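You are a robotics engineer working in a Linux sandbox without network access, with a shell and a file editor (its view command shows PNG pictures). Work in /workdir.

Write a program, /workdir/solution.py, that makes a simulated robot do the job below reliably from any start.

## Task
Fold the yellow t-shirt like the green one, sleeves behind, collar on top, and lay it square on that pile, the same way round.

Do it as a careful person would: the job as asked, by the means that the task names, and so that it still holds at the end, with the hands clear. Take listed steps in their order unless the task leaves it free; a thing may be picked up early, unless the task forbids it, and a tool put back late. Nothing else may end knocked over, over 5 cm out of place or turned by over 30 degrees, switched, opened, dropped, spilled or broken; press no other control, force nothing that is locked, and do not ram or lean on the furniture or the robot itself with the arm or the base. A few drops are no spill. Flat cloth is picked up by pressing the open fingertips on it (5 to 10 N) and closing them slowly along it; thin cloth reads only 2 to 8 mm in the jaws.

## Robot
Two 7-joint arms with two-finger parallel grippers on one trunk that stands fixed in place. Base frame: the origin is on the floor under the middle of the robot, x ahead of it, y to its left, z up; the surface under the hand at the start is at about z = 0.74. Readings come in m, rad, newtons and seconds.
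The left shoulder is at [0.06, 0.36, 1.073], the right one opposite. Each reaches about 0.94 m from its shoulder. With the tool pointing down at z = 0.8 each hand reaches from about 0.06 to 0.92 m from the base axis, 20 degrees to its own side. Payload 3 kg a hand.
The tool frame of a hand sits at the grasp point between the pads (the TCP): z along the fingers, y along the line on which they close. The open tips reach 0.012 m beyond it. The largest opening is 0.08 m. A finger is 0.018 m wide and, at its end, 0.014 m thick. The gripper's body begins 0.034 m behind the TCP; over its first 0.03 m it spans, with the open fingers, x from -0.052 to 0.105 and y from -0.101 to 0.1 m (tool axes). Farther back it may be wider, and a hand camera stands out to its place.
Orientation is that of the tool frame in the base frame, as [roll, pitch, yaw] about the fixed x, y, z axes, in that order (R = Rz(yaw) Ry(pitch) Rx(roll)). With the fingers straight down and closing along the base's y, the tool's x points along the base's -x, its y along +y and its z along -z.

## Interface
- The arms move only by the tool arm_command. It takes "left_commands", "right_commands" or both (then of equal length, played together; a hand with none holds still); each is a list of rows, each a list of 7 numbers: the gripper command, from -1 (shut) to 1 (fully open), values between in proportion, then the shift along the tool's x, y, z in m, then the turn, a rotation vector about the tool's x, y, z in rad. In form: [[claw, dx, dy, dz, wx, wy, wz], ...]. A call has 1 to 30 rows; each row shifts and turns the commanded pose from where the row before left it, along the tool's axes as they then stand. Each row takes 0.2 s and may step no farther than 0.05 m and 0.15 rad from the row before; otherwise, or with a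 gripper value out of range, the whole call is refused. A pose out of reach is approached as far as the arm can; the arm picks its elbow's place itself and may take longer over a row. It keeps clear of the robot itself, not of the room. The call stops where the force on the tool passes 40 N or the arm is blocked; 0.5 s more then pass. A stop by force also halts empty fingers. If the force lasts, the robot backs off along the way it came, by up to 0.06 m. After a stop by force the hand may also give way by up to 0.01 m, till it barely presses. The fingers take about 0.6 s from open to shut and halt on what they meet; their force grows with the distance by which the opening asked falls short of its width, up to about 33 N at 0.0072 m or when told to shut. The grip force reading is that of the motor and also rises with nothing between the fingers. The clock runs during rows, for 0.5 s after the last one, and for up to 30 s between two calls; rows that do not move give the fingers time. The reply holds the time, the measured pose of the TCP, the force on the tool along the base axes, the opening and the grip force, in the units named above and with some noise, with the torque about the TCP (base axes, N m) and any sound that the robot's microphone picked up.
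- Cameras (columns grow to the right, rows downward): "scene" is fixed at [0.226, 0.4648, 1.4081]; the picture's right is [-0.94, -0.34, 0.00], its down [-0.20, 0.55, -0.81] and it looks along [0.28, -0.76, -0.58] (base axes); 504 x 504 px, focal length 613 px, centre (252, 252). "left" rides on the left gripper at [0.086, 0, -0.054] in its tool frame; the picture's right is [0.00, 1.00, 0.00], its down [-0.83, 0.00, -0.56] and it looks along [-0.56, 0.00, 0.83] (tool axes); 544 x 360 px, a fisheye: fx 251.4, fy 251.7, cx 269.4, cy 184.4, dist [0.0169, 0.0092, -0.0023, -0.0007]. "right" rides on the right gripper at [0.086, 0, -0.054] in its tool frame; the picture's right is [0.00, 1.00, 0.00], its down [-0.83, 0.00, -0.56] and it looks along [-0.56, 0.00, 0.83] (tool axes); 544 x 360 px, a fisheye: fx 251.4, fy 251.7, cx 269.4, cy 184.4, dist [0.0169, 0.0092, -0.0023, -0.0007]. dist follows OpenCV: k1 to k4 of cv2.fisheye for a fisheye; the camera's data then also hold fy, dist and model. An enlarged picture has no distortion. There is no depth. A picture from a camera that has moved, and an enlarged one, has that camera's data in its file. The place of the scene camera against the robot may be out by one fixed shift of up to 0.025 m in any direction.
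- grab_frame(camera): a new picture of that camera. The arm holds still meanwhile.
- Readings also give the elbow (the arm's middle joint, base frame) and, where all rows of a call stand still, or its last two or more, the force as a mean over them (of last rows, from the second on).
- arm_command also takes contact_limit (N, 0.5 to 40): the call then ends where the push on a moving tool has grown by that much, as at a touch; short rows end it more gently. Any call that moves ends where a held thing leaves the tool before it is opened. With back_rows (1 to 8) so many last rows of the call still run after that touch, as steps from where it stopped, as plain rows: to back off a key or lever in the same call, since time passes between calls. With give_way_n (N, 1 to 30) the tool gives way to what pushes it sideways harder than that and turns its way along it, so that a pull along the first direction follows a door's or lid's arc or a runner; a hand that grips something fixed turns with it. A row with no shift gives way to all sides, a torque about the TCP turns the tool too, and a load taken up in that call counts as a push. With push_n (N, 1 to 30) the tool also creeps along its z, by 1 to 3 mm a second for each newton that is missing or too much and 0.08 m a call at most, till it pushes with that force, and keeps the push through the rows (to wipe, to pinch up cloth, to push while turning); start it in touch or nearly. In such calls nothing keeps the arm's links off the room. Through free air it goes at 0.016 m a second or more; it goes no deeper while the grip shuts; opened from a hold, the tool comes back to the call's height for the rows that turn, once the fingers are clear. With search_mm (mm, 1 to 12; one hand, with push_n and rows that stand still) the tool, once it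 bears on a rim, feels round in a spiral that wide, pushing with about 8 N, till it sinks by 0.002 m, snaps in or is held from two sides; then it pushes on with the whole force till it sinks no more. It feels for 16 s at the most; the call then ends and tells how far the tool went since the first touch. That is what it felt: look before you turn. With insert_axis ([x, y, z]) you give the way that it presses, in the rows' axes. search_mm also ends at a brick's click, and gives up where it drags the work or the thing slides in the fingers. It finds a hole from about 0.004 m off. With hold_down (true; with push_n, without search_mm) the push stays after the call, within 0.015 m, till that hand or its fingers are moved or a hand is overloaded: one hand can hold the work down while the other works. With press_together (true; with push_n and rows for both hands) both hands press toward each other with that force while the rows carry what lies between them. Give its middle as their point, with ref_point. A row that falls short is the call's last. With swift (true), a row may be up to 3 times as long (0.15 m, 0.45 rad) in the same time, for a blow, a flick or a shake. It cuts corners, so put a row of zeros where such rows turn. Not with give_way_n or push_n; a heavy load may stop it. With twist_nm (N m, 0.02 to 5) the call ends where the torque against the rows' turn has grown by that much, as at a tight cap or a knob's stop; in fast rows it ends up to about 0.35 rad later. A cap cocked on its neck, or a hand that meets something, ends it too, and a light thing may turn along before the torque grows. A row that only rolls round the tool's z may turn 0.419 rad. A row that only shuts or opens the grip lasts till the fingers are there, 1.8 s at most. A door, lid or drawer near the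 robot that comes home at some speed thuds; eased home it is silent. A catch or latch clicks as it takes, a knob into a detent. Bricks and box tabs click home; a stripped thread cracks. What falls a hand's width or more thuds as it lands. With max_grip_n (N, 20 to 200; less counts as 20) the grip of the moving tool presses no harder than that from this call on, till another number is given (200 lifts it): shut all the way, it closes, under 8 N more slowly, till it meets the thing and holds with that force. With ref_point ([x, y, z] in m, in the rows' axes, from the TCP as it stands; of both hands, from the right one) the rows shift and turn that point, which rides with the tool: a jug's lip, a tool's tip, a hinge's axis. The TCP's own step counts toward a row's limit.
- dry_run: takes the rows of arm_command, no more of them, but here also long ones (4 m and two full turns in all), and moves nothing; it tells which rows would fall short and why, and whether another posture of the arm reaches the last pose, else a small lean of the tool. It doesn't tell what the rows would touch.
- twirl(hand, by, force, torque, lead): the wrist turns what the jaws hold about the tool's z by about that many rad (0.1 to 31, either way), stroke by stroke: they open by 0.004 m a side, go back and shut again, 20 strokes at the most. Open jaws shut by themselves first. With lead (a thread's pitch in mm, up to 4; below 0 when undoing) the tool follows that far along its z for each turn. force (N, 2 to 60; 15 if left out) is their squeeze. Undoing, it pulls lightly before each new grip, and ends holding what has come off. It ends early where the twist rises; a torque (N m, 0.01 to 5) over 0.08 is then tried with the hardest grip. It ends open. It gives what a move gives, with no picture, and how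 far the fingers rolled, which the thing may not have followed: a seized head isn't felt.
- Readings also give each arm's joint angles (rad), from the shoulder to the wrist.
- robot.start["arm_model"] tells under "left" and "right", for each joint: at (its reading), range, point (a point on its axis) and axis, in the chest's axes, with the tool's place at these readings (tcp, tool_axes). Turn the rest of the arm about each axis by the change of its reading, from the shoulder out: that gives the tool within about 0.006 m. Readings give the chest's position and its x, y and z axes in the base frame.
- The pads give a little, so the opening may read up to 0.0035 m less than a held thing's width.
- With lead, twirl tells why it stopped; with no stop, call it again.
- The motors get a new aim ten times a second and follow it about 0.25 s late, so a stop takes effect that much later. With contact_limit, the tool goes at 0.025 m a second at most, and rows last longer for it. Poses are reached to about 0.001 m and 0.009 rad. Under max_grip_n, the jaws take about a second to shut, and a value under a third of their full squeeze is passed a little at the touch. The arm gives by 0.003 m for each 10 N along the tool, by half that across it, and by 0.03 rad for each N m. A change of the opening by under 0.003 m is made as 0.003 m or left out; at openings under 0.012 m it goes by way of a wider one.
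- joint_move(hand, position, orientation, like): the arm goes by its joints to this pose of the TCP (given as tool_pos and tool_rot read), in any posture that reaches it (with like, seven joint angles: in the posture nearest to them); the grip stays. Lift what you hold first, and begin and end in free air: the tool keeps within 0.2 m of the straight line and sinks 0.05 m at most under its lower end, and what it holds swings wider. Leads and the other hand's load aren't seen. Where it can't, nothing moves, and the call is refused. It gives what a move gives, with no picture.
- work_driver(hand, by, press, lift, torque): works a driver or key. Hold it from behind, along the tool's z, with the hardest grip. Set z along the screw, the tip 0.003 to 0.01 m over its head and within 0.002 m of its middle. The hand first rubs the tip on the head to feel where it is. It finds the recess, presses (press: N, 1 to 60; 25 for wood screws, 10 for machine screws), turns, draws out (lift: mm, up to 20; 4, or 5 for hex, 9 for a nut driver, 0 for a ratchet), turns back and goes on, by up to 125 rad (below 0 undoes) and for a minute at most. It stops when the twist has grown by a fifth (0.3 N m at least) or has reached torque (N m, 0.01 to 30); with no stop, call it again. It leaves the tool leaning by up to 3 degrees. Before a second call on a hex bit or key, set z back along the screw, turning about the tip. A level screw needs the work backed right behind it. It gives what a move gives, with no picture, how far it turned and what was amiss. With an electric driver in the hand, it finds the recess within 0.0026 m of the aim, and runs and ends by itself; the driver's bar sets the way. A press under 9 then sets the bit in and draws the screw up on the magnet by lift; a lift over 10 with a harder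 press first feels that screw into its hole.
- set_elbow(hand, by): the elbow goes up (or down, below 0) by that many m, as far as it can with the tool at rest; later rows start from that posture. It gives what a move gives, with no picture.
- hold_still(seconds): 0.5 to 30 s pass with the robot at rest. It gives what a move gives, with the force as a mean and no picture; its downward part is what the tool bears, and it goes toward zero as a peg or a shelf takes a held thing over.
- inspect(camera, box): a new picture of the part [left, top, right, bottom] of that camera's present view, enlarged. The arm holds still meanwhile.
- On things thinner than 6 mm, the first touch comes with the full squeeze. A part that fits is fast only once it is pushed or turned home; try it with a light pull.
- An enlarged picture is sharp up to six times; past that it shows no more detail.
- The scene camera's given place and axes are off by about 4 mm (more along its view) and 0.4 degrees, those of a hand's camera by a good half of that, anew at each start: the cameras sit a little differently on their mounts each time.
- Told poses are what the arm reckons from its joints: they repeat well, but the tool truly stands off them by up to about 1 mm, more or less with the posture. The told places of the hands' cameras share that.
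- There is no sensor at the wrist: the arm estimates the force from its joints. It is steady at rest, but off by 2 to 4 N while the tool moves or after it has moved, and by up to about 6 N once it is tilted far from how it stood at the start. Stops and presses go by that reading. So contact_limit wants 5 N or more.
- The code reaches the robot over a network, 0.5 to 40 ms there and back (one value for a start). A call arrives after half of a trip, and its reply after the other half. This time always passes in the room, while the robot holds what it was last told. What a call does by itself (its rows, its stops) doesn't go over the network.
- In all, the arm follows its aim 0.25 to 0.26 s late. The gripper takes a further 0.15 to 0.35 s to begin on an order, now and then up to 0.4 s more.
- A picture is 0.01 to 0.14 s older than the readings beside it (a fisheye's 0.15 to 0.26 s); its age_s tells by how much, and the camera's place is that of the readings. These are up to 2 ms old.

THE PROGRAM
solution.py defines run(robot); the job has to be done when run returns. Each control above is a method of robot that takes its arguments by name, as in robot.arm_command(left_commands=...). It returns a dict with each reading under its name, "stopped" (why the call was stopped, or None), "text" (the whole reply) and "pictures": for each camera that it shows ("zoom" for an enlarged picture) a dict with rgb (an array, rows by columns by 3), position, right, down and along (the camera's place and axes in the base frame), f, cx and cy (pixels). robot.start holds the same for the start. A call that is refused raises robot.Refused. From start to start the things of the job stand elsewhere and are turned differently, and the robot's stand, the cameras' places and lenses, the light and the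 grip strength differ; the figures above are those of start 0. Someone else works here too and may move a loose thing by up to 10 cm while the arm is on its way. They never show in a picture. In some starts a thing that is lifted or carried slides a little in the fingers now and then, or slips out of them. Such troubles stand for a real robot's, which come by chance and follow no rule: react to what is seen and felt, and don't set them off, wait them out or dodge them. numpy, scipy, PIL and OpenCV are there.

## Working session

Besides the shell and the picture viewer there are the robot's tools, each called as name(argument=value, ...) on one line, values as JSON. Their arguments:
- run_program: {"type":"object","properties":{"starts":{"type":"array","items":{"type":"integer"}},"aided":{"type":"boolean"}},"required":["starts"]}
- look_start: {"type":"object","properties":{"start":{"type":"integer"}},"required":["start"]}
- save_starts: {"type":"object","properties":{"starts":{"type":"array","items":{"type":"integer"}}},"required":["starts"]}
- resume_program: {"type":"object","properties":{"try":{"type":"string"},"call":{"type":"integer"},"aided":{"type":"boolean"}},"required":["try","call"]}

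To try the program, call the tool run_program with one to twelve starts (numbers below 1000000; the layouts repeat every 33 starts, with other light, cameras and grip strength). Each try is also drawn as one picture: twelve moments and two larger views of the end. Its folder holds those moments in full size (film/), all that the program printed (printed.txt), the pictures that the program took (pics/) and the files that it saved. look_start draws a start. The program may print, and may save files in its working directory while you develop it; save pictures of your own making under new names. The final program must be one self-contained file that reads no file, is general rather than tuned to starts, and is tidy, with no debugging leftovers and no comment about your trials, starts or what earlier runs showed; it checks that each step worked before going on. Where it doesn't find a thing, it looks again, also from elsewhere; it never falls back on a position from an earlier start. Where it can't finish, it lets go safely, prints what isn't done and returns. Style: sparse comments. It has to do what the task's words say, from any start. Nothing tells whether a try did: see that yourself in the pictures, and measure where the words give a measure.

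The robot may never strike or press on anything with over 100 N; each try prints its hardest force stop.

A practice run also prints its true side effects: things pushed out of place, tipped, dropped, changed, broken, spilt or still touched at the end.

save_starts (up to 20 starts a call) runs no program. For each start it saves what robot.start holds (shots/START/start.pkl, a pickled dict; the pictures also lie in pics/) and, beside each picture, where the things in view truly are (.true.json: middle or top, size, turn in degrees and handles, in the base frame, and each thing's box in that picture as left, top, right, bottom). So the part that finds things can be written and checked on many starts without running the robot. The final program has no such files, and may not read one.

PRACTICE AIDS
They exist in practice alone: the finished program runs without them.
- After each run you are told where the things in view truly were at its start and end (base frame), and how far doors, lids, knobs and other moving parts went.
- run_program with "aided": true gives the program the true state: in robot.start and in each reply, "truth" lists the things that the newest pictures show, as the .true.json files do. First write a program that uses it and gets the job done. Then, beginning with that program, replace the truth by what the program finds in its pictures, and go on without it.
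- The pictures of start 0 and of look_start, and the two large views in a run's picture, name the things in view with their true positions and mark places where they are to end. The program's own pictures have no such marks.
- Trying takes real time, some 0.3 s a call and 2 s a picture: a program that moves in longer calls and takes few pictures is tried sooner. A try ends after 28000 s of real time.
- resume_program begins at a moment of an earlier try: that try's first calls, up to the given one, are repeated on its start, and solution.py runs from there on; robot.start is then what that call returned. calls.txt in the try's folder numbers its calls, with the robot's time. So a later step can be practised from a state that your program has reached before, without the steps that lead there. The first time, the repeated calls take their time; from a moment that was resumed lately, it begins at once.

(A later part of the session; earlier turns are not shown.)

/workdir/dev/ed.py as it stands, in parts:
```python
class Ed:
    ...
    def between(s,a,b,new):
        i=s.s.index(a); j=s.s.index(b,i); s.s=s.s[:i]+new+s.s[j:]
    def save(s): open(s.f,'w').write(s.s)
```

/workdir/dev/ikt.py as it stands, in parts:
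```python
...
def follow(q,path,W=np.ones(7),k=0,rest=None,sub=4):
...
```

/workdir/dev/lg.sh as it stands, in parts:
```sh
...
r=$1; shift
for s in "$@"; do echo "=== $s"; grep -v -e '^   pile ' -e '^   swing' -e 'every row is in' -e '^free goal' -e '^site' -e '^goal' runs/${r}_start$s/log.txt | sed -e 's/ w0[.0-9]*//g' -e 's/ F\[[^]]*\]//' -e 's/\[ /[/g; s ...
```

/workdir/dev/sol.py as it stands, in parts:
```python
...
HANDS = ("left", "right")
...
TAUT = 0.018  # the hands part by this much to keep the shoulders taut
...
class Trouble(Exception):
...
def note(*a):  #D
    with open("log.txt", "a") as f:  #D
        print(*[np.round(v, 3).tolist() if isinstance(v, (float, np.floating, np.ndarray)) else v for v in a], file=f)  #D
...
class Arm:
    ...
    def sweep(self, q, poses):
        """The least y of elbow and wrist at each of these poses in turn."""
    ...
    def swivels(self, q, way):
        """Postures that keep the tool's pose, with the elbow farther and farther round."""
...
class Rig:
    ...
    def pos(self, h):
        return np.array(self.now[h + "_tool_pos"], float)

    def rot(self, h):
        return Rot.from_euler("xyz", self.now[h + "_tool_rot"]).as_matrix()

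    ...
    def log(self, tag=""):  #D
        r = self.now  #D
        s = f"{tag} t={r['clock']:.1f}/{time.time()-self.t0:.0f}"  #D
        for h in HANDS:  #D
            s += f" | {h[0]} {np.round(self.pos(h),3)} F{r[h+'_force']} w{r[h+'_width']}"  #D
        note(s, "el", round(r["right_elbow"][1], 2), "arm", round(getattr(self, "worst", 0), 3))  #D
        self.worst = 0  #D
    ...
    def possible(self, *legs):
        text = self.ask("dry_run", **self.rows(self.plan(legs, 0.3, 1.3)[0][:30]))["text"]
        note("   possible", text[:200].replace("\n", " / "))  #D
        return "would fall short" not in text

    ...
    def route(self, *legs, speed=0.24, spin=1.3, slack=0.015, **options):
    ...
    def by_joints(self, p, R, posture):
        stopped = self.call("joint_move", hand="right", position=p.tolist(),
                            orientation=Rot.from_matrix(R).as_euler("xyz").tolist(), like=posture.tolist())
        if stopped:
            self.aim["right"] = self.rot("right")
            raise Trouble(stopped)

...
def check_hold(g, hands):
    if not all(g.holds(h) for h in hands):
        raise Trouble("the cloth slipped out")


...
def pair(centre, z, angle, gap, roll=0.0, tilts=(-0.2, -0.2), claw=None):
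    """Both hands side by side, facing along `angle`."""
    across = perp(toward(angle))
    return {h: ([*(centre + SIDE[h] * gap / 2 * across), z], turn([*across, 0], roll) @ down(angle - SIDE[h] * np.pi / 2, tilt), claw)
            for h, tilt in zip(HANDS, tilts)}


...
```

run_program(starts=[1,8,14,18,25,11,9,0], aided=true)

```text
start 1: the program ran to its end; ended at 62 s after 51 calls; force stops 0; side effects: none; picture: runs/022_start1/film.png
truly, at the start (base frame, m): yellow t-shirt middle [0.687, -0.162, 0.77], its own corners (two of the hem, then the upper outer ends) [[0.651, -0.166, 0.741], [0.635, -0.11, 0.742], [0.634, -0.151, 0.763], [0.718, -0.148, 0.741]], the middle of its top edge [0.691, -0.09, 0.743], 21% lying open; folded green t-shirt middle [0.641, -0.439, 0.771], turned -56.0 degrees; folded blue t-shirt middle [0.645, -0.434, 0.75], turned -58.0 degrees
truly, at the end (base frame, m): yellow t-shirt middle [0.687, -0.162, 0.77], its own corners (two of the hem, then the upper outer ends) [[0.651, -0.166, 0.741], [0.635, -0.11, 0.742], [0.634, -0.151, 0.763], [0.718, -0.148, 0.741]], the middle of its top edge [0.691, -0.09, 0.743], 21% lying open

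start 8: the program ran to its end; ended at 123 s after 106 calls; force stops 0; side effects: none; picture: runs/022_start8/film.png
truly, at the start (base frame, m): yellow t-shirt middle [0.669, -0.003, 0.77], its own corners (two of the hem, then the upper outer ends) [[0.633, 0.003, 0.741], [0.633, 0.062, 0.742], [0.62, 0.022, 0.763], [0.703, 0.003, 0.741]], the middle of its top edge [0.692, 0.065, 0.743], 21% lying open; folded green t-shirt middle [0.599, -0.378, 0.771], turned -101.0 degrees; folded blue t-shirt middle [0.609, -0.38, 0.75], turned -103.0 degrees
truly, at the end (base frame, m): yellow t-shirt middle [0.669, -0.003, 0.77], its own corners (two of the hem, then the upper outer ends) [[0.633, 0.003, 0.741], [0.633, 0.062, 0.742], [0.62, 0.022, 0.763], [0.703, 0.003, 0.741]], the middle of its top edge [0.692, 0.065, 0.743], 21% lying open

start 14: the program ran to its end; ended at 151 s after 119 calls; force stops 0; side effects: none; picture: runs/022_start14/film.png
truly, at the start (base frame, m): yellow t-shirt middle [0.574, -0.051, 0.77], its own corners (two of the hem, then the upper outer ends) [[0.547, -0.026, 0.741], [0.579, 0.023, 0.742], [0.547, -0.004, 0.763], [0.605, -0.065, 0.741]], the middle of its top edge [0.63, -0.006, 0.743], 21% lying open; folded green t-shirt middle [0.712, -0.358, 0.771], turned -112.0 degrees; folded blue t-shirt middle [0.721, -0.354, 0.75], turned -114.0 degrees
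truly, at the end (base frame, m): yellow t-shirt middle [0.574, -0.051, 0.77], its own corners (two of the hem, then the upper outer ends) [[0.547, -0.026, 0.741], [0.579, 0.023, 0.742], [0.547, -0.004, 0.763], [0.605, -0.065, 0.741]], the middle of its top edge [0.63, -0.006, 0.743], 21% lying open

start 18: the program ran to its end; ended at 50 s after 53 calls; force stops 0; side effects: none; picture: runs/022_start18/film.png
truly, at the start (base frame, m): yellow t-shirt middle [0.766, -0.124, 0.77], its own corners (two of the hem, then the upper outer ends) [[0.734, -0.106, 0.741], [0.754, -0.051, 0.742], [0.729, -0.084, 0.763], [0.799, -0.13, 0.741]], the middle of its top edge [0.811, -0.067, 0.743], 21% lying open; folded green t-shirt middle [0.75, -0.384, 0.771], turned -100.0 degrees; folded blue t-shirt middle [0.76, -0.387, 0.75], turned -102.0 degrees
truly, at the end (base frame, m): yellow t-shirt middle [0.766, -0.124, 0.77], its own corners (two of the hem, then the upper outer ends) [[0.734, -0.106, 0.741], [0.754, -0.051, 0.742], [0.729, -0.084, 0.763], [0.799, -0.13, 0.741]], the middle of its top edge [0.811, -0.067, 0.743], 21% lying open

start 25: the program ran to its end; ended at 107 s after 87 calls; force stops 0; side effects: none; picture: runs/022_start25/film.png
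truly, at the start (base frame, m): yellow t-shirt middle [0.604, -0.041, 0.77], its own corners (two of the hem, then the upper outer ends) [[0.567, -0.044, 0.741], [0.553, 0.013, 0.742], [0.55, -0.029, 0.763], [0.635, -0.027, 0.741]], the middle of its top edge [0.609, 0.031, 0.743], 21% lying open; folded green t-shirt middle [0.519, -0.384, 0.771], turned -96.0 degrees; folded blue t-shirt middle [0.529, -0.387, 0.75], turned -99.0 degrees; scrap tray middle [0.768, 0.525, 0.751], turned -90.0 degrees
truly, at the end (base frame, m): yellow t-shirt middle [0.604, -0.041, 0.77], its own corners (two of the hem, then the upper outer ends) [[0.567, -0.044, 0.742], [0.553, 0.013, 0.742], [0.55, -0.029, 0.763], [0.635, -0.027, 0.741]], the middle of its top edge [0.609, 0.031, 0.743], 21% lying open; folded green t-shirt middle [0.513, -0.374, 0.771], turned -93.0 degrees

start 11: the program ran to its end; ended at 110 s after 85 calls; force stops 0; side effects: none; picture: runs/022_start11/film.png
truly, at the start (base frame, m): yellow t-shirt middle [0.589, -0.033, 0.77], its own corners (two of the hem, then the upper outer ends) [[0.553, -0.025, 0.741], [0.555, 0.033, 0.742], [0.541, -0.006, 0.763], [0.623, -0.028, 0.741]], the middle of its top edge [0.615, 0.035, 0.743], 21% lying open; folded green t-shirt middle [0.544, -0.348, 0.771], turned -79.0 degrees; folded blue t-shirt middle [0.555, -0.336, 0.75], turned -82.0 degrees
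truly, at the end (base frame, m): yellow t-shirt middle [0.589, -0.033, 0.769], its own corners (two of the hem, then the upper outer ends) [[0.553, -0.025, 0.742], [0.555, 0.033, 0.742], [0.541, -0.006, 0.763], [0.623, -0.028, 0.741]], the middle of its top edge [0.615, 0.035, 0.743], 21% lying open; folded green t-shirt middle [0.552, -0.34, 0.771], turned -76.0 degrees

start 9: the program ran to its end; ended at 102 s after 86 calls; force stops 0; side effects: none; picture: runs/022_start9/film.png
truly, at the start (base frame, m): yellow t-shirt middle [0.53, -0.094, 0.77], its own corners (two of the hem, then the upper outer ends) [[0.495, -0.084, 0.741], [0.502, -0.025, 0.742], [0.485, -0.063, 0.763], [0.565, -0.092, 0.741]], the middle of its top edge [0.561, -0.029, 0.743], 21% lying open; folded green t-shirt middle [0.543, -0.357, 0.771], turned -117.0 degrees; folded blue t-shirt middle [0.552, -0.353, 0.75], turned -119.0 degrees
truly, at the end (base frame, m): yellow t-shirt middle [0.53, -0.094, 0.77], its own corners (two of the hem, then the upper outer ends) [[0.495, -0.084, 0.741], [0.502, -0.025, 0.742], [0.485, -0.063, 0.763], [0.565, -0.092, 0.741]], the middle of its top edge [0.561, -0.029, 0.743], 21% lying open; folded green t-shirt middle [0.542, -0.351, 0.771], turned -105.0 degrees

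start 0: the program ran to its end; ended at 65 s after 49 calls; force stops 0; side effects: none; picture: runs/022_start0/film.png
truly, at the start (base frame, m): yellow t-shirt middle [0.416, -0.048, 0.77], its own corners (two of the hem, then the upper outer ends) [[0.382, -0.034, 0.741], [0.395, 0.023, 0.742], [0.374, -0.013, 0.763], [0.45, -0.05, 0.741]], the middle of its top edge [0.454, 0.013, 0.743], 21% lying open; folded green t-shirt middle [0.417, -0.329, 0.771], turned -96.0 degrees; folded blue t-shirt middle [0.427, -0.332, 0.75], turned -99.0 degrees
truly, at the end (base frame, m): yellow t-shirt middle [0.416, -0.048, 0.77], its own corners (two of the hem, then the upper outer ends) [[0.382, -0.034, 0.741], [0.395, 0.023, 0.742], [0.374, -0.013, 0.763], [0.45, -0.05, 0.741]], the middle of its top edge [0.454, 0.013, 0.743], 21% lying open; folded green t-shirt middle [0.417, -0.329, 0.771], turned -96.0 degrees; folded blue t-shirt middle [0.427, -0.332, 0.75], turned -99.0 degrees
```

```bash
cd /workdir; sed -i "s/grep -v -e '^   pile ' -e '^   swing'/grep -v -e '^   pile ' -e '^   swing' -e 'every row is in' -e '^free goal' -e '^site' -e '^goal'/; s/-e 's\/ F/-e 's\/ w0[.0-9]*\/\/g' -e 's\/ F/" dev/lg.sh; cat dev/lg.sh; W=170 dev/lg.sh 022 1 8 14 18 25 11 9 0 | sed -e 's/| l [^|]*|/|/'
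```

```text
#!/bin/bash
# lg.sh run start...
r=$1; shift
for s in "$@"; do echo "=== $s"; grep -v -e '^   pile ' -e '^   swing' -e 'every row is in' -e '^free goal' -e '^site' -e '^goal' runs/${r}_start$s/log.txt | sed -e 's/ w0[.0-9]*//g' -e 's/ F\[[^]]*\]//' -e 's/\[ /[/g; s/  */ /g' | cut -c1-${W:-210}; done
=== 1
pile [0.645, -0.436] 35.733 wall -0.64 0.11500000208616257 [([0.641, -0.439], 34.0), ([0.645, -0.434], 32.0)]
dry fold -1 [0.615, -0.331] [0.548, 0.295]
shoulders t=9.9/23 | r [0.471 0.276 0.84 ] F[0.2, -0.6, -0.3] el -0.1 arm -0.529
 hung 0 t=14.9/33 | r [0.463 0.054 1.199] F[1.0, -1.5, -0.3] el -0.31 arm -0.409
 turned t=18.6/39 | r [0.664 -0.2 1.22 ] F[-0.6, -0.8, -0.2] el -0.29 arm -0.408
legs t=24.1/46 | r [0.704 -0.372 0.876] F[-2.3, 0.1, -2.1] el -0.27 arm -0.45
dry fold 1 [0.615, -0.331] [0.548, -0.09]
shoulders t=41.4/76 | r [0.624 -0.068 0.84 ] F[-0.5, -0.9, -0.2] el -0.29 arm -0.514
 dry left hand would fall short: row 11 (row 11: the arm would meet the other arm; short by 0.023 m and 0.0 rad; another posture of the arm reaches the last pose)
TROUBLE the arms would meet
off 0.0
end t=62.4/116 | r [0.33 -0.3 1.151] F[-1.3, -0.5, -0.8] el -0.35 arm -0.513
=== 8
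pile [0.606, -0.373] -11.063 wall -0.536 0.11599999666213989 [([0.599, -0.378], -11.0), ([0.609, -0.38], -13.0)]
pile [0.604, -0.373] -10.889 wall -0.536 0.12600000202655792 [([0.599, -0.378], -11.0), ([0.609, -0.38], -13.0)]
stroke [0.623, -0.491] [-0.159, 0.987] 0.106 -100.889
 room 0.029 4 8 [1.14, 0.733, -1.18, 2.105, 0.639, 0.878, 1.363]
 swivel 1 0.042 [1.218, 0.915, -1.299, 2.082, 0.843, 0.993, 1.239]
 down t=15.3/35 | r [0.623 -0.491 0.764] F[0.3, -0.6, 0.7] el -0.19 arm -0.496
 slid t=20.2/48 | r [0.604 -0.38 0.765] F[0.7, -2.0, 1.3] el -0.14 arm -0.406
pile [0.595, -0.269] -7.326 wall -0.536 0.08699999749660492 [([0.589, -0.271], -9.0), ([0.601, -0.287], -10.0)]
dry fold -1 [0.595, -0.269] [0.556, 0.321]
shoulders t=32.5/74 | r [0.482 0.302 0.841] F[1.0, 0.2, 1.0] el -0.09 arm -0.459
 possible right hand would fall short: row 4, 5, 6, 7, 8 (row 4: the arm would meet the other arm; short by 0.052 m and 0.0 rad; another posture of the arm reaches the la
 hung 0.25 t=36.9/84 | r [0.475 0.051 1.2 ] F[1.0, 0.3, 0.1] el -0.31 arm -0.415
 turned t=40.2/90 | r [0.584 -0.154 1.22 ] F[1.2, -0.5, 1.0] el -0.35 arm -0.464
 room 0.019 13 22 [0.806, -0.063, -0.475, 1.784, 0.157, 1.328, -1.143]
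 swivel 1 0.035 [0.572, -0.058, -0.25, 1.782, 0.173, 1.332, -1.154]
legs t=47.6/101 | r [0.635 -0.36 0.876] F[0.9, 0.3, -0.4] el -0.33 arm -0.498
dry fold 1 [0.595, -0.269] [0.556, -0.074]
shoulders t=63.5/130 | r [0.632 -0.054 0.84 ] F[0.9, -1.0, 0.5] el -0.28 arm -0.472
 possible left hand would fall short: row 7 (row 7: the arm would meet the other arm; short by 0.038 m and 0.0 rad; another posture of the arm reaches the last pose)
 hung 0.25 t=66.7/137 | r [0.632 0.132 1.199] F[1.5, -0.6, 0.2] el -0.23 arm -0.329
 turned t=69.6/141 | r [0.584 -0.154 1.219] F[0.5, -0.4, 0.9] el -0.34 arm -0.455
 room 0.028 21 22 [0.147, -0.061, 0.162, 1.791, 0.201, 1.325, -1.175]
 swivel 1 0.035 [0.398, -0.061, -0.08, 1.791, 0.183, 1.323, -1.164]
legs t=76.0/151 | r [0.634 -0.36 0.875] F[2.4, -1.1, -1.6] el -0.33 arm -0.5
stroke [0.586, -0.156] [0.072, -0.997] 0.105 -97.326
 down t=92.7/194 | r [0.587 -0.156 0.758] F[1.7, 0.0, -0.3] el -0.11 arm -0.47
 slid t=97.7/228 | r [0.594 -0.266 0.758] F[-0.8, 0.9, 0.0] el -0.13 arm -0.317
back [0.586, -0.361] home [0.604, -0.373] [0.589, -0.267] [0.581, -0.359]
stroke [0.456, -0.285] [0.864, -0.504] 0.021 -7.326
 room 0.027 3 6 [0.162, -0.059, -0.094, 1.806, -0.002, 1.396, 1.569]
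 swivel 1 0.061 [-0.089, -0.059, 0.15, 1.806, 0.012, 1.396, 1.559]
 room -0.099 4 5 [-0.424, -0.15, 0.515, 2.885, -0.674, 0.023, 0.899]
 swivel 1 0.073 [-0.536, -0.175, 0.696, 2.913, -0.37, 0.002, 0.672]
 down t=112.2/258 | r [0.456 -0.286 0.757] F[0.8, -0.3, 1.7] el -0.2 arm -0.477
 slid t=114.2/262 | r [0.487 -0.304 0.758] F[0.2, -0.6, 1.5] el -0.22 arm -0.461
back [0.607, -0.366] home [0.604, -0.373] [0.589, -0.267] [0.601, -0.364]
off 0.008
end t=123.1/281 | r [0.329 -0.3 1.15 ] F[2.1, 0.7, -0.1] el -0.35 arm -0.472
=== 14
pile [0.708, -0.359] -20.232 wall -0.538 0.11599999666213989 [([0.712, -0.358], -22.0), ([0.721, -0.354], -24.0)]
pile [0.71, -0.359] -20.44 wall -0.538 0.11299999803304672 [([0.712, -0.358], -22.0), ([0.721, -0.354], -24.0)]
stroke [0.84, -0.407] [-0.937, 0.349] 0.168 -20.44
 down t=13.5/33 | r [0.84 -0.408 0.764] F[-1.0, -0.2, -0.2] el -0.24 arm -0.488
 slid t=21.3/54 | r [0.669 -0.344 0.763] F[1.5, -1.5, 2.1] el -0.11 arm -0.378
pile [0.546, -0.304] -17.677 wall -0.536 0.09300000220537186 [([0.548, -0.304], -19.0), ([0.558, -0.303], -21.0)]
stroke [0.545, -0.42] [0.009, 1.0] 0.045 -107.677
 down t=36.9/84 | r [0.545 -0.42 0.765] F[0.3, -1.3, 1.0] el -0.19 arm -0.463
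 slid t=39.6/92 | r [0.546 -0.369 0.764] F[0.0, -1.4, 0.8] el -0.17 arm -0.408
pile [0.548, -0.261] -14.624 wall -0.536 0.08799999952316284 [([0.548, -0.26], -16.0), ([0.56, -0.271], -18.0)]
dry fold -1 [0.548, -0.261] [0.548, 0.341]
shoulders t=50.4/117 | r [0.472 0.323 0.842] F[0.6, -0.1, -0.2] el -0.09 arm -0.455
 possible right hand would fall short: row 4, 5, 6, 7, 8 (row 4: the arm would meet the other arm; short by 0.043 m and 0.0 rad; another posture of the arm reaches the la
 hung 0.25 t=55.9/127 | r [0.468 0.075 1.199] F[-0.7, -0.3, 0.9] el -0.3 arm -0.399
 turned t=58.4/131 | r [0.529 -0.144 1.22 ] F[0.9, -0.7, 0.1] el -0.38 arm -0.49
 room -0.002 13 22 [0.702, -0.234, -0.29, 1.972, 0.096, 1.265, -0.93]
 swivel 1 0.032 [0.393, -0.222, -0.016, 1.97, 0.166, 1.272, -0.981]
legs t=65.8/141 | r [0.575 -0.357 0.877] F[0.9, -0.4, 0.6] el -0.34 arm -0.503
dry fold 1 [0.548, -0.261] [0.548, -0.054]
shoulders t=80.8/167 | r [0.625 -0.034 0.839] F[1.4, -0.8, 0.8] el -0.29 arm -0.478
 possible left hand would fall short: row 8 (row 8: the arm would meet the other arm; short by 0.01 m and 0.0 rad; another posture of the arm reaches the last pose)
 hung 0.25 t=84.2/174 | r [0.624 0.148 1.201] F[0.8, 0.1, 0.2] el -0.23 arm -0.327
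 turned t=88.0/179 | r [0.528 -0.142 1.219] F[0.5, -0.2, 0.0] el -0.34 arm -0.452
 room 0.024 21 22 [0.04, -0.232, 0.302, 1.967, 0.244, 1.293, -1.031]
 swivel 1 0.032 [0.337, -0.222, 0.038, 1.969, 0.178, 1.279, -0.983]
legs t=96.0/191 | r [0.574 -0.356 0.876] F[1.2, -0.6, 0.1] el -0.35 arm -0.504
stroke [0.424, -0.185] [0.85, -0.527] 0.189 -14.624
 room -0.01 9 10 [-0.178, -0.161, 0.597, 2.824, -0.789, 0.218, 1.436]
 swivel 1 0.039 [0.08, -0.136, 0.319, 2.81, -0.895, 0.25, 1.513]
 down t=119.0/235 | r [0.425 -0.185 0.757] F[-0.7, -0.7, 0.7] el -0.14 arm -0.481
 slid t=127.8/261 | r [0.598 -0.292 0.758] F[-2.0, 2.0, 0.0] el -0.27 arm -0.441
back [0.713, -0.312] home [0.71, -0.359] [0.542, -0.259] [0.708, -0.31]
stroke [0.72, -0.198] [-0.055, -0.998] 0.047 -104.624
 down t=139.7/287 | r [0.72 -0.198 0.758] F[0.5, -1.8, 0.7] el -0.19 arm -0.47
 slid t=142.4/294 | r [0.716 -0.252 0.757] F[-0.9, -1.1, -0.4] el -0.18 arm -0.312
back [0.704, -0.353] home [0.71, -0.359] [0.542, -0.259] [0.698, -0.351]
off 0.008
end t=150.6/310 | r [0.33 -0.3 1.15] F[0.4, -0.2, 0.1] el -0.35 arm -0.472
=== 18
pile [0.75, -0.381] -8.239 wall -0.632 0.09300000220537186 [([0.75, -0.384], -10.0), ([0.76, -0.387], -12.0)]
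dry fold -1 [0.66, -0.171] [0.648, 0.377]
shoulders t=12.1/24 | r [0.572 0.358 0.841] F[-0.4, 0.5, -2.1] el -0.09 arm -0.479
 !! [array([0.733, 0.137, 1.2 ]), array([0.563, 0.137, 1.2 ])] ['stops so far: 1', 'stopped in row 9 (left hand): the arm was blocked (arm near the other arm); the comman
trouble t=16.9/34 | r [0.566 0.205 1.056] F[-2.4, 1.4, 0.7] el -0.15 arm -0.252
TROUBLE stopped in row 9 (left hand): the arm was blocked (arm near the other arm); the commanded pose is now the measured one
 dry left hand would fall short: row 2 (row 2: the arm would meet the other arm; short by 0.021 m and 0.0 rad; no clear posture reaches the last pose from here; it does w
 dry left hand would fall short: row 4, 5, 6, 7 (row 4: the arm would meet the other arm; short by 0.019 m and 0.0 rad; no clear posture reaches the last pose from here)
dry fold 1 [0.66, -0.171] [0.648, -0.053]
 dry left hand would fall short: row 7 (row 7: the arm would meet the other arm; short by 0.012 m and 0.0 rad; another posture of the arm reaches the last pose)
TROUBLE the arms would meet
off 0.0
end t=50.2/92 | r [0.33 -0.3 1.15] F[0.5, 2.4, 0.1] el -0.35 arm -0.549
=== 25
pile [0.521, -0.382] -4.794 wall -0.54 0.10999999940395355 [([0.519, -0.384], -6.0), ([0.529, -0.387], -9.0)]
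pile [0.522, -0.382] -4.486 wall -0.54 0.10499999672174454 [([0.519, -0.384], -6.0), ([0.529, -0.387], -9.0)]
stroke [0.525, -0.494] [-0.022, 1.0] 0.105 -94.486
 down t=15.4/37 | r [0.525 -0.495 0.764] F[-0.4, 0.4, 3.5] el -0.23 arm -0.496
 slid t=20.5/50 | r [0.522 -0.383 0.764] F[0.1, -2.7, 1.1] el -0.18 arm -0.415
pile [0.517, -0.277] -0.256 wall -0.54 0.0860000029206276 [([0.513, -0.277], -2.0), ([0.525, -0.287], -3.0)]
dry fold -1 [0.517, -0.277] [0.547, 0.3]
shoulders t=33.5/76 | r [0.471 0.281 0.841] F[0.6, -0.2, -0.1] el -0.1 arm -0.457
 hung 0 t=37.8/84 | r [0.462 0.058 1.199] F[-0.1, 1.3, -0.9] el -0.31 arm -0.407
 turned t=40.8/89 | r [0.55 -0.161 1.221] F[0.4, 1.1, -0.3] el -0.38 arm -0.497
 room -0.046 13 22 [1.014, -0.194, -0.628, 1.885, 0.068, 1.333, -1.194]
 swivel 3 0.036 [0.129, -0.155, 0.176, 1.88, 0.218, 1.353, -1.309]
legs t=49.1/100 | r [0.567 -0.362 0.875] F[-1.2, 0.4, 0.1] el -0.37 arm -0.503
dry fold 1 [0.517, -0.277] [0.523, -0.09]
shoulders t=63.1/125 | r [0.598 -0.069 0.839] F[0.0, 1.1, 0.4] el -0.29 arm -0.476
 possible left hand would fall short: row 8 (row 8: the arm would meet the other arm; short by 0.01 m and 0.0 rad; another posture of the arm reaches the last pose)
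 hung 0.25 t=66.6/133 | r [0.602 0.118 1.2 ] F[-0.9, 0.0, -0.5] el -0.22 arm -0.326
 turned t=69.8/138 | r [0.551 -0.163 1.219] F[0.6, 0.9, -2.0] el -0.34 arm -0.461
legs t=74.6/145 | r [0.569 -0.362 0.876] F[-1.3, 0.9, 0.0] el -0.36 arm -0.5
stroke [0.512, -0.165] [0.046, -0.999] 0.105 -90.256
 down t=93.0/182 | r [0.513 -0.165 0.758] F[-0.4, 1.2, 4.0] el -0.09 arm -0.473
 slid t=98.0/209 | r [0.517 -0.276 0.758] F[-0.6, 2.1, 2.5] el -0.12 arm -0.321
back [0.517, -0.377] home [0.522, -0.382] [0.513, -0.274] [0.513, -0.374]
off 0.007
end t=107.3/229 | r [0.33 -0.3 1.15] F[1.5, 1.1, 0.3] el -0.35 arm -0.475
=== 11
pile [0.548, -0.347] 12.134 wall -0.54 0.09300000220537186 [([0.544, -0.348], 11.0), ([0.555, -0.336], 8.0)]
pile [0.547, -0.349] 12.271 wall -0.54 0.09099999815225601 [([0.544, -0.348], 11.0), ([0.555, -0.336], 8.0)]
stroke [0.549, -0.462] [-0.014, 1.0] 0.09 -77.729
 down t=15.3/33 | r [0.549 -0.463 0.765] F[-0.4, -1.5, 1.4] el -0.22 arm -0.49
 slid t=20.5/45 | r [0.548 -0.366 0.762] F[-1.6, -2.4, 0.6] el -0.17 arm -0.4
pile [0.537, -0.261] 16.725 wall -0.54 0.08799999952316284 [([0.531, -0.261], 15.0), ([0.543, -0.262], 14.0)]
dry fold -1 [0.537, -0.246] [0.547, 0.359]
shoulders t=34.9/70 | r [0.47 0.34 0.841] F[-1.7, -1.1, -0.3] el -0.08 arm -0.455
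 hung 0 t=39.7/79 | r [0.463 0.119 1.2 ] F[-0.2, -0.1, -0.3] el -0.26 arm -0.361
 turned t=43.4/85 | r [0.576 -0.126 1.22 ] F[-2.1, -1.8, 0.0] el -0.33 arm -0.447
 room 0.023 12 21 [0.719, 0.0, -0.361, 1.696, 0.201, 1.433, -1.532]
 swivel 1 0.045 [0.721, 0.002, -0.361, 1.695, 0.201, 1.433, -1.532]
legs t=50.1/93 | r [0.61 -0.313 0.877] F[-0.8, 0.3, 0.4] el -0.29 arm -0.447
dry fold 1 [0.537, -0.246] [0.523, -0.036]
shoulders t=66.5/118 | r [0.598 -0.015 0.84 ] F[-0.2, -1.5, 1.3] el -0.28 arm -0.455
 hung 0 t=69.9/124 | r [0.61 0.206 1.2 ] F[-1.5, -0.8, 0.4] el -0.2 arm -0.299
 turned t=73.1/129 | r [0.575 -0.128 1.219] F[-0.8, 0.1, 0.0] el -0.33 arm -0.448
legs t=78.0/137 | r [0.61 -0.313 0.876] F[-0.6, -0.2, 0.9] el -0.36 arm -0.476
stroke [0.521, -0.149] [0.141, -0.99] 0.088 -73.275
 down t=96.6/186 | r [0.521 -0.15 0.758] F[0.1, 0.0, 2.0] el -0.08 arm -0.466
 slid t=101.0/215 | r [0.534 -0.243 0.757] F[-0.2, 1.5, -0.2] el -0.1 arm -0.293
back [0.558, -0.341] home [0.547, -0.349] [0.531, -0.26] [0.552, -0.341]
off 0.013
end t=110.2/234 | r [0.33 -0.299 1.15 ] F[-0.7, -1.3, 3.2] el -0.35 arm -0.471
=== 9
pile [0.547, -0.358] -25.669 wall -0.588 0.0949999988079071 [([0.543, -0.357], -27.0), ([0.552, -0.353], -29.0)]
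pile [0.547, -0.359] -25.806 wall -0.588 0.09600000083446503 [([0.543, -0.357], -27.0), ([0.552, -0.353], -29.0)]
stroke [0.659, -0.444] [-0.796, 0.606] 0.075 -25.806
 down t=13.5/33 | r [0.659 -0.444 0.764] F[0.1, 1.8, 0.4] el -0.2 arm -0.471
 slid t=17.6/43 | r [0.588 -0.391 0.765] F[1.2, 0.7, -0.5] el -0.17 arm -0.402
pile [0.483, -0.33] -18.584 wall -0.588 0.09300000220537186 [([0.479, -0.327], -20.0), ([0.489, -0.325], -22.0)]
dry fold -1 [0.483, -0.315] [0.547, 0.293]
shoulders t=29.0/68 | r [0.473 0.276 0.843] F[0.1, 1.0, -1.1] el -0.1 arm -0.462
 hung 0 t=34.2/77 | r [0.464 0.052 1.197] F[-0.8, 0.4, 0.0] el -0.31 arm -0.41
 turned t=37.2/82 | r [0.524 -0.196 1.22 ] F[0.7, 2.8, 0.7] el -0.45 arm -0.557
 room -0.064 13 22 [1.129, -0.41, -0.707, 2.042, -0.122, 1.276, -0.773]
 swivel 2 0.035 [0.52, -0.304, -0.206, 2.046, 0.105, 1.271, -0.951]
legs t=45.1/95 | r [0.504 -0.413 0.876] F[1.2, 0.4, 0.7] el -0.35 arm -0.549
dry fold 1 [0.483, -0.315] [0.523, -0.09]
shoulders t=57.7/118 | r [0.6 -0.068 0.84 ] F[-0.4, -0.2, -1.7] el -0.27 arm -0.531
 possible left hand would fall short: row 8 (row 8: the arm would meet the other arm; short by 0.01 m and 0.0 rad; another posture of the arm reaches the last pose)
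 hung 0.25 t=61.6/127 | r [0.598 0.112 1.199] F[-0.6, 0.2, -0.6] el -0.22 arm -0.327
 turned t=65.6/131 | r [0.523 -0.196 1.221] F[-0.7, 0.3, 0.7] el -0.36 arm -0.481
legs t=71.3/140 | r [0.505 -0.412 0.876] F[1.9, -1.7, 0.2] el -0.36 arm -0.553
stroke [0.361, -0.259] [0.866, -0.501] 0.069 -18.584
 down t=89.3/172 | r [0.361 -0.259 0.758] F[0.4, 2.7, 0.8] el -0.07 arm -0.531
 slid t=93.2/182 | r [0.432 -0.301 0.758] F[-2.2, 1.8, -2.5] el -0.04 arm -0.312
back [0.547, -0.356] home [0.547, -0.359] [0.478, -0.325] [0.542, -0.35]
off 0.003
end t=102.3/202 | r [0.33 -0.3 1.15] F[2.4, 2.2, -0.7] el -0.35 arm -0.473
=== 0
pile [0.421, -0.33] -4.87 wall -0.54 0.08799999952316284 [([0.417, -0.329], -6.0), ([0.427, -0.332], -9.0)]
dry fold -1 [0.421, -0.285] [0.547, 0.301]
shoulders t=11.1/27 | r [0.47 0.28 0.839] F[0.0, -0.1, 0.8] el -0.09 arm -0.486
 hung 0 t=15.6/36 | r [0.462 0.06 1.2 ] F[0.6, -1.1, -0.3] el -0.31 arm -0.405
 room 0.016 9 12 [1.115, -0.03, -0.258, 1.806, -0.168, 1.236, 0.899]
 swivel 1 0.041 [1.115, -0.026, -0.257, 1.805, -0.169, 1.236, 0.899]
 turned t=20.1/43 | r [0.542 -0.17 1.22 ] F[-0.3, -1.1, -0.5] el -0.41 arm -0.52
 room -0.113 13 22 [1.147, -0.272, -0.737, 1.932, -0.002, 1.311, -1.068]
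 swivel 3 0.024 [0.234, -0.192, 0.066, 1.927, 0.208, 1.332, -1.225]
legs t=28.4/57 | r [0.466 -0.374 0.875] F[-0.6, -0.8, -1.2] el -0.36 arm -0.514
dry fold 1 [0.421, -0.285] [0.523, -0.09]
shoulders t=42.0/81 | r [0.6 -0.071 0.84 ] F[-0.4, -0.4, -0.8] el -0.27 arm -0.486
 possible left hand would fall short: row 8 (row 8: the arm would meet the other arm; short by 0.02 m and 0.0 rad; another posture of the arm reaches the last pose)
 hung 0.25 t=45.7/90 | r [0.601 0.117 1.2 ] F[0.5, -0.3, -0.6] el -0.22 arm -0.324
 turned t=48.6/95 | r [0.541 -0.17 1.221] F[0.0, -1.8, 0.7] el -0.35 arm -0.471
 room 0.021 5 22 [0.311, -0.194, -0.002, 1.929, 0.19, 1.33, -1.211]
 swivel 0 0.021 [0.311, -0.194, -0.002, 1.929, 0.19, 1.33, -1.211]
legs t=53.9/102 | r [0.465 -0.376 0.877] F[-1.0, -0.1, -0.3] el -0.36 arm -0.513
off 0.0
end t=65.0/122 | r [0.33 -0.3 1.15] F[-1.0, -1.1, -0.9] el -0.35 arm -0.49
```

```bash
cd /workdir && python3 - <<'EOF'
from dev.ed import Ed
e=Ed()
e.between('    def spare_wall(self','    def route(self','''    def room(self, path, q=None):
        """The right arm's distance from the wall, where it stands and along the path."""
        q = np.array(self.now["right_joint angles"]) if q is None else q
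        return self.arm.sweep(q, [(self.pos("right"), self.rot("right"))] + [row["right"] for row in path]) - self.wall

    def swivel(self, path):
        """Turns the right elbow round its resting hand, as little as keeps it off the wall on this path."""
        room = self.room(path)
        best, steps = min(room.min(), 0.04), []
        for way in (1, -1):
            postures = list(self.arm.swivels(np.array(self.now["right_joint angles"]), way))
            for k, posture in enumerate(postures, 1):
                then = self.room(path, posture)
                if then[0] < min(room[0], 0.03) - 0.01:
                    break
                if min(then.min(), 0.04) - 0.005 * k > best:
                    best, steps = min(then.min(), 0.04) - 0.005 * k, postures[:k]
        p, R = self.pos("right"), self.rot("right")
        for posture in steps[::-2][::-1]:
            self.by_joints(p, R, posture)
        note("   swivel", room.min(), len(steps), self.room(path).min(), self.now["right_joint angles"])  #D

    def spare_wall(self, path):
        """Readies the right arm for this path; returns how many of its rows may follow."""
        n = len(path)
        if self.pos("right")[2] > 0.85:
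            for limit in (0.03, 0.02, 0.01):
                if self.room(path).min() < limit:
                    self.swivel(path)
        elif self.room(path).min() < 0.03:
            n = next((i for i, row in enumerate(path, 1) if row["right"][0][2] > 0.86), n)
        room = self.room(path[:n])
        if room.min() < min(0.005, room[0] - 0.005):
            raise Trouble("the right arm would meet the wall")
        return n

''')
e.between('''    for early in (0, 0.25, 0.5):''','''def take_shoulders''','''    top = np.array([0.55, (centre + 0.14 * F.axis)[1]])
    beside = np.array([np.clip(site.pile.origin[0], 0.55, 0.62), site.pile.origin[1] + 0.2])
    g.route(*[pair(centre + along * (top - centre), z, facing + turned * (final - facing), gap + taut * TAUT)
              for along, z, turned, taut in ((0.2, 0.85, 0, 0.2), (0.55, 0.95, 0.15, 0.5), (0.85, 1.05, 0.4, 0.8), (1, 1.2, 0.75, 1))],
            speed=0.2, spin=0.8, slack=0.03)
    g.log("  hung")  #D
    check_hold(g, HANDS)
    g.route(pair((top + beside) / 2, 1.22, final, gap + TAUT), pair(beside, 1.22, final, gap + TAUT), speed=0.15, spin=0.8, slack=0.03)
    g.log("  turned")  #D


''')
e.between('    def possible(self','    def room(self','')
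e.rep("site.pile.origin) < 0.02 or not stroke","site.pile.origin) < 0.025 or not stroke")
e.save()
EOF
cat dev/sol.py dev/rigid.py > solution.py; python3 dev/fake.py 14 022 2>&1 | grep -e swivel -e legs -e Error -e end -e Trace; python3 dev/fake.py 0 022 2>&1 | grep -e swivel -e legs -e Error -e end -e Trace; cp dev/sol.py solution.py; ls runs/006_start25/*.pkl | head -30; python3 -c "
import ast,sys
src=open('/workdir/dev/sol.py').read()
t=ast.parse(src)
import builtins
names={n.id for n in ast.walk(t) if isinstance(n,ast.Name) and isinstance(n.ctx,ast.Load)}
defs={n.id for n in ast.walk(t) if isinstance(n,ast.Name) and isinstance(n.ctx,ast.Store)}|{n.name for n in ast.walk(t) if isinstance(n,(ast.FunctionDef,ast.ClassDef))}|{a.arg for n in ast.walk(t) if isinstance(n,ast.arguments) for a in n.args+n.kwonlyargs+[x for x in (n.vararg,n.kwarg) if x]}
print('undefined',names-defs-set(dir(builtins)))
attrs={n.attr for n in ast.walk(t) if isinstance(n,ast.Attribute)}
print('unused',[d for d in defs if d not in names and d not in attrs])
"
```

```text
legs t=45.5/2 | l [ 0.619 -0.192 0.876] w0.036 | r [ 0.576 -0.356 0.876] w0.036 el -0.35 arm -0.505
 swivel 0.026 0 0.026 [0.115, -0.228, 0.233, 1.967, 0.226, 1.289, -1.022]
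legs t=64.2/3 | l [ 0.619 -0.192 0.876] w0.036 | r [ 0.576 -0.356 0.876] w0.036 el -0.37 arm -0.51
 swivel 0.026 2 0.044 [0.492, 0.452, -0.559, 2.027, 0.401, 1.157, -1.614]
 swivel -0.02 1 0.11 [-0.391, -0.219, 0.863, 2.862, -0.495, 0.156, 1.216]
end t=101.2/4 | l [0.48 0.25 1.2 ] w0.08 | r [ 0.33 -0.3 1.15] w0.07 el -0.35 arm -0.472
 swivel -0.004 1 0.025 [0.172, -0.19, 0.125, 1.924, 0.215, 1.336, -1.233]
legs t=19.6/1 | l [ 0.48 -0.205 0.876] w0.036 | r [ 0.465 -0.374 0.876] w0.036 el -0.36 arm -0.514
 swivel 0.026 0 0.026 [0.04, 0.134, -0.099, 2.424, 0.099, 0.985, -1.606]
 swivel 0.01 1 0.025 [0.091, -0.192, 0.198, 1.924, 0.23, 1.338, -1.245]
legs t=40.3/2 | l [ 0.48 -0.205 0.876] w0.036 | r [ 0.465 -0.374 0.876] w0.036 el -0.37 arm -0.515
 swivel 0.025 0 0.025 [-0.042, 0.134, -0.018, 2.424, 0.087, 0.984, -1.596]
end t=46.9/2 | l [0.48 0.25 1.2 ] w0.08 | r [ 0.33 -0.3 1.15] w0.036 el -0.35 arm -0.484
runs/006_start25/v001_site_l.pkl
runs/006_start25/v002_site_r.pkl
runs/006_start25/v003_heap_l.pkl
runs/006_start25/v004_laid_r.pkl
runs/006_start25/v005_laid_rz.pkl
runs/006_start25/v006_laid_r.pkl
runs/006_start25/v007_laid_rz.pkl
runs/006_start25/v008_laid_r.pkl
runs/006_start25/v009_laid_rz.pkl
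runs/006_start25/v010_flat_l.pkl
runs/006_start25/v011_flat_r.pkl
runs/006_start25/v012_flat_lz.pkl
runs/006_start25/v013_flat_rz.pkl
runs/006_start25/v014_flat_l.pkl
runs/006_start25/v015_flat_r.pkl
runs/006_start25/v016_flat_lz.pkl
runs/006_start25/v017_flat_rz.pkl
undefined {'pickle', 'ndimage', 'least_squares', 'np', 'why', 'minimize', 'time', 'Rot', 'cv2'}
unused ['__init__', 'run', '_']
```

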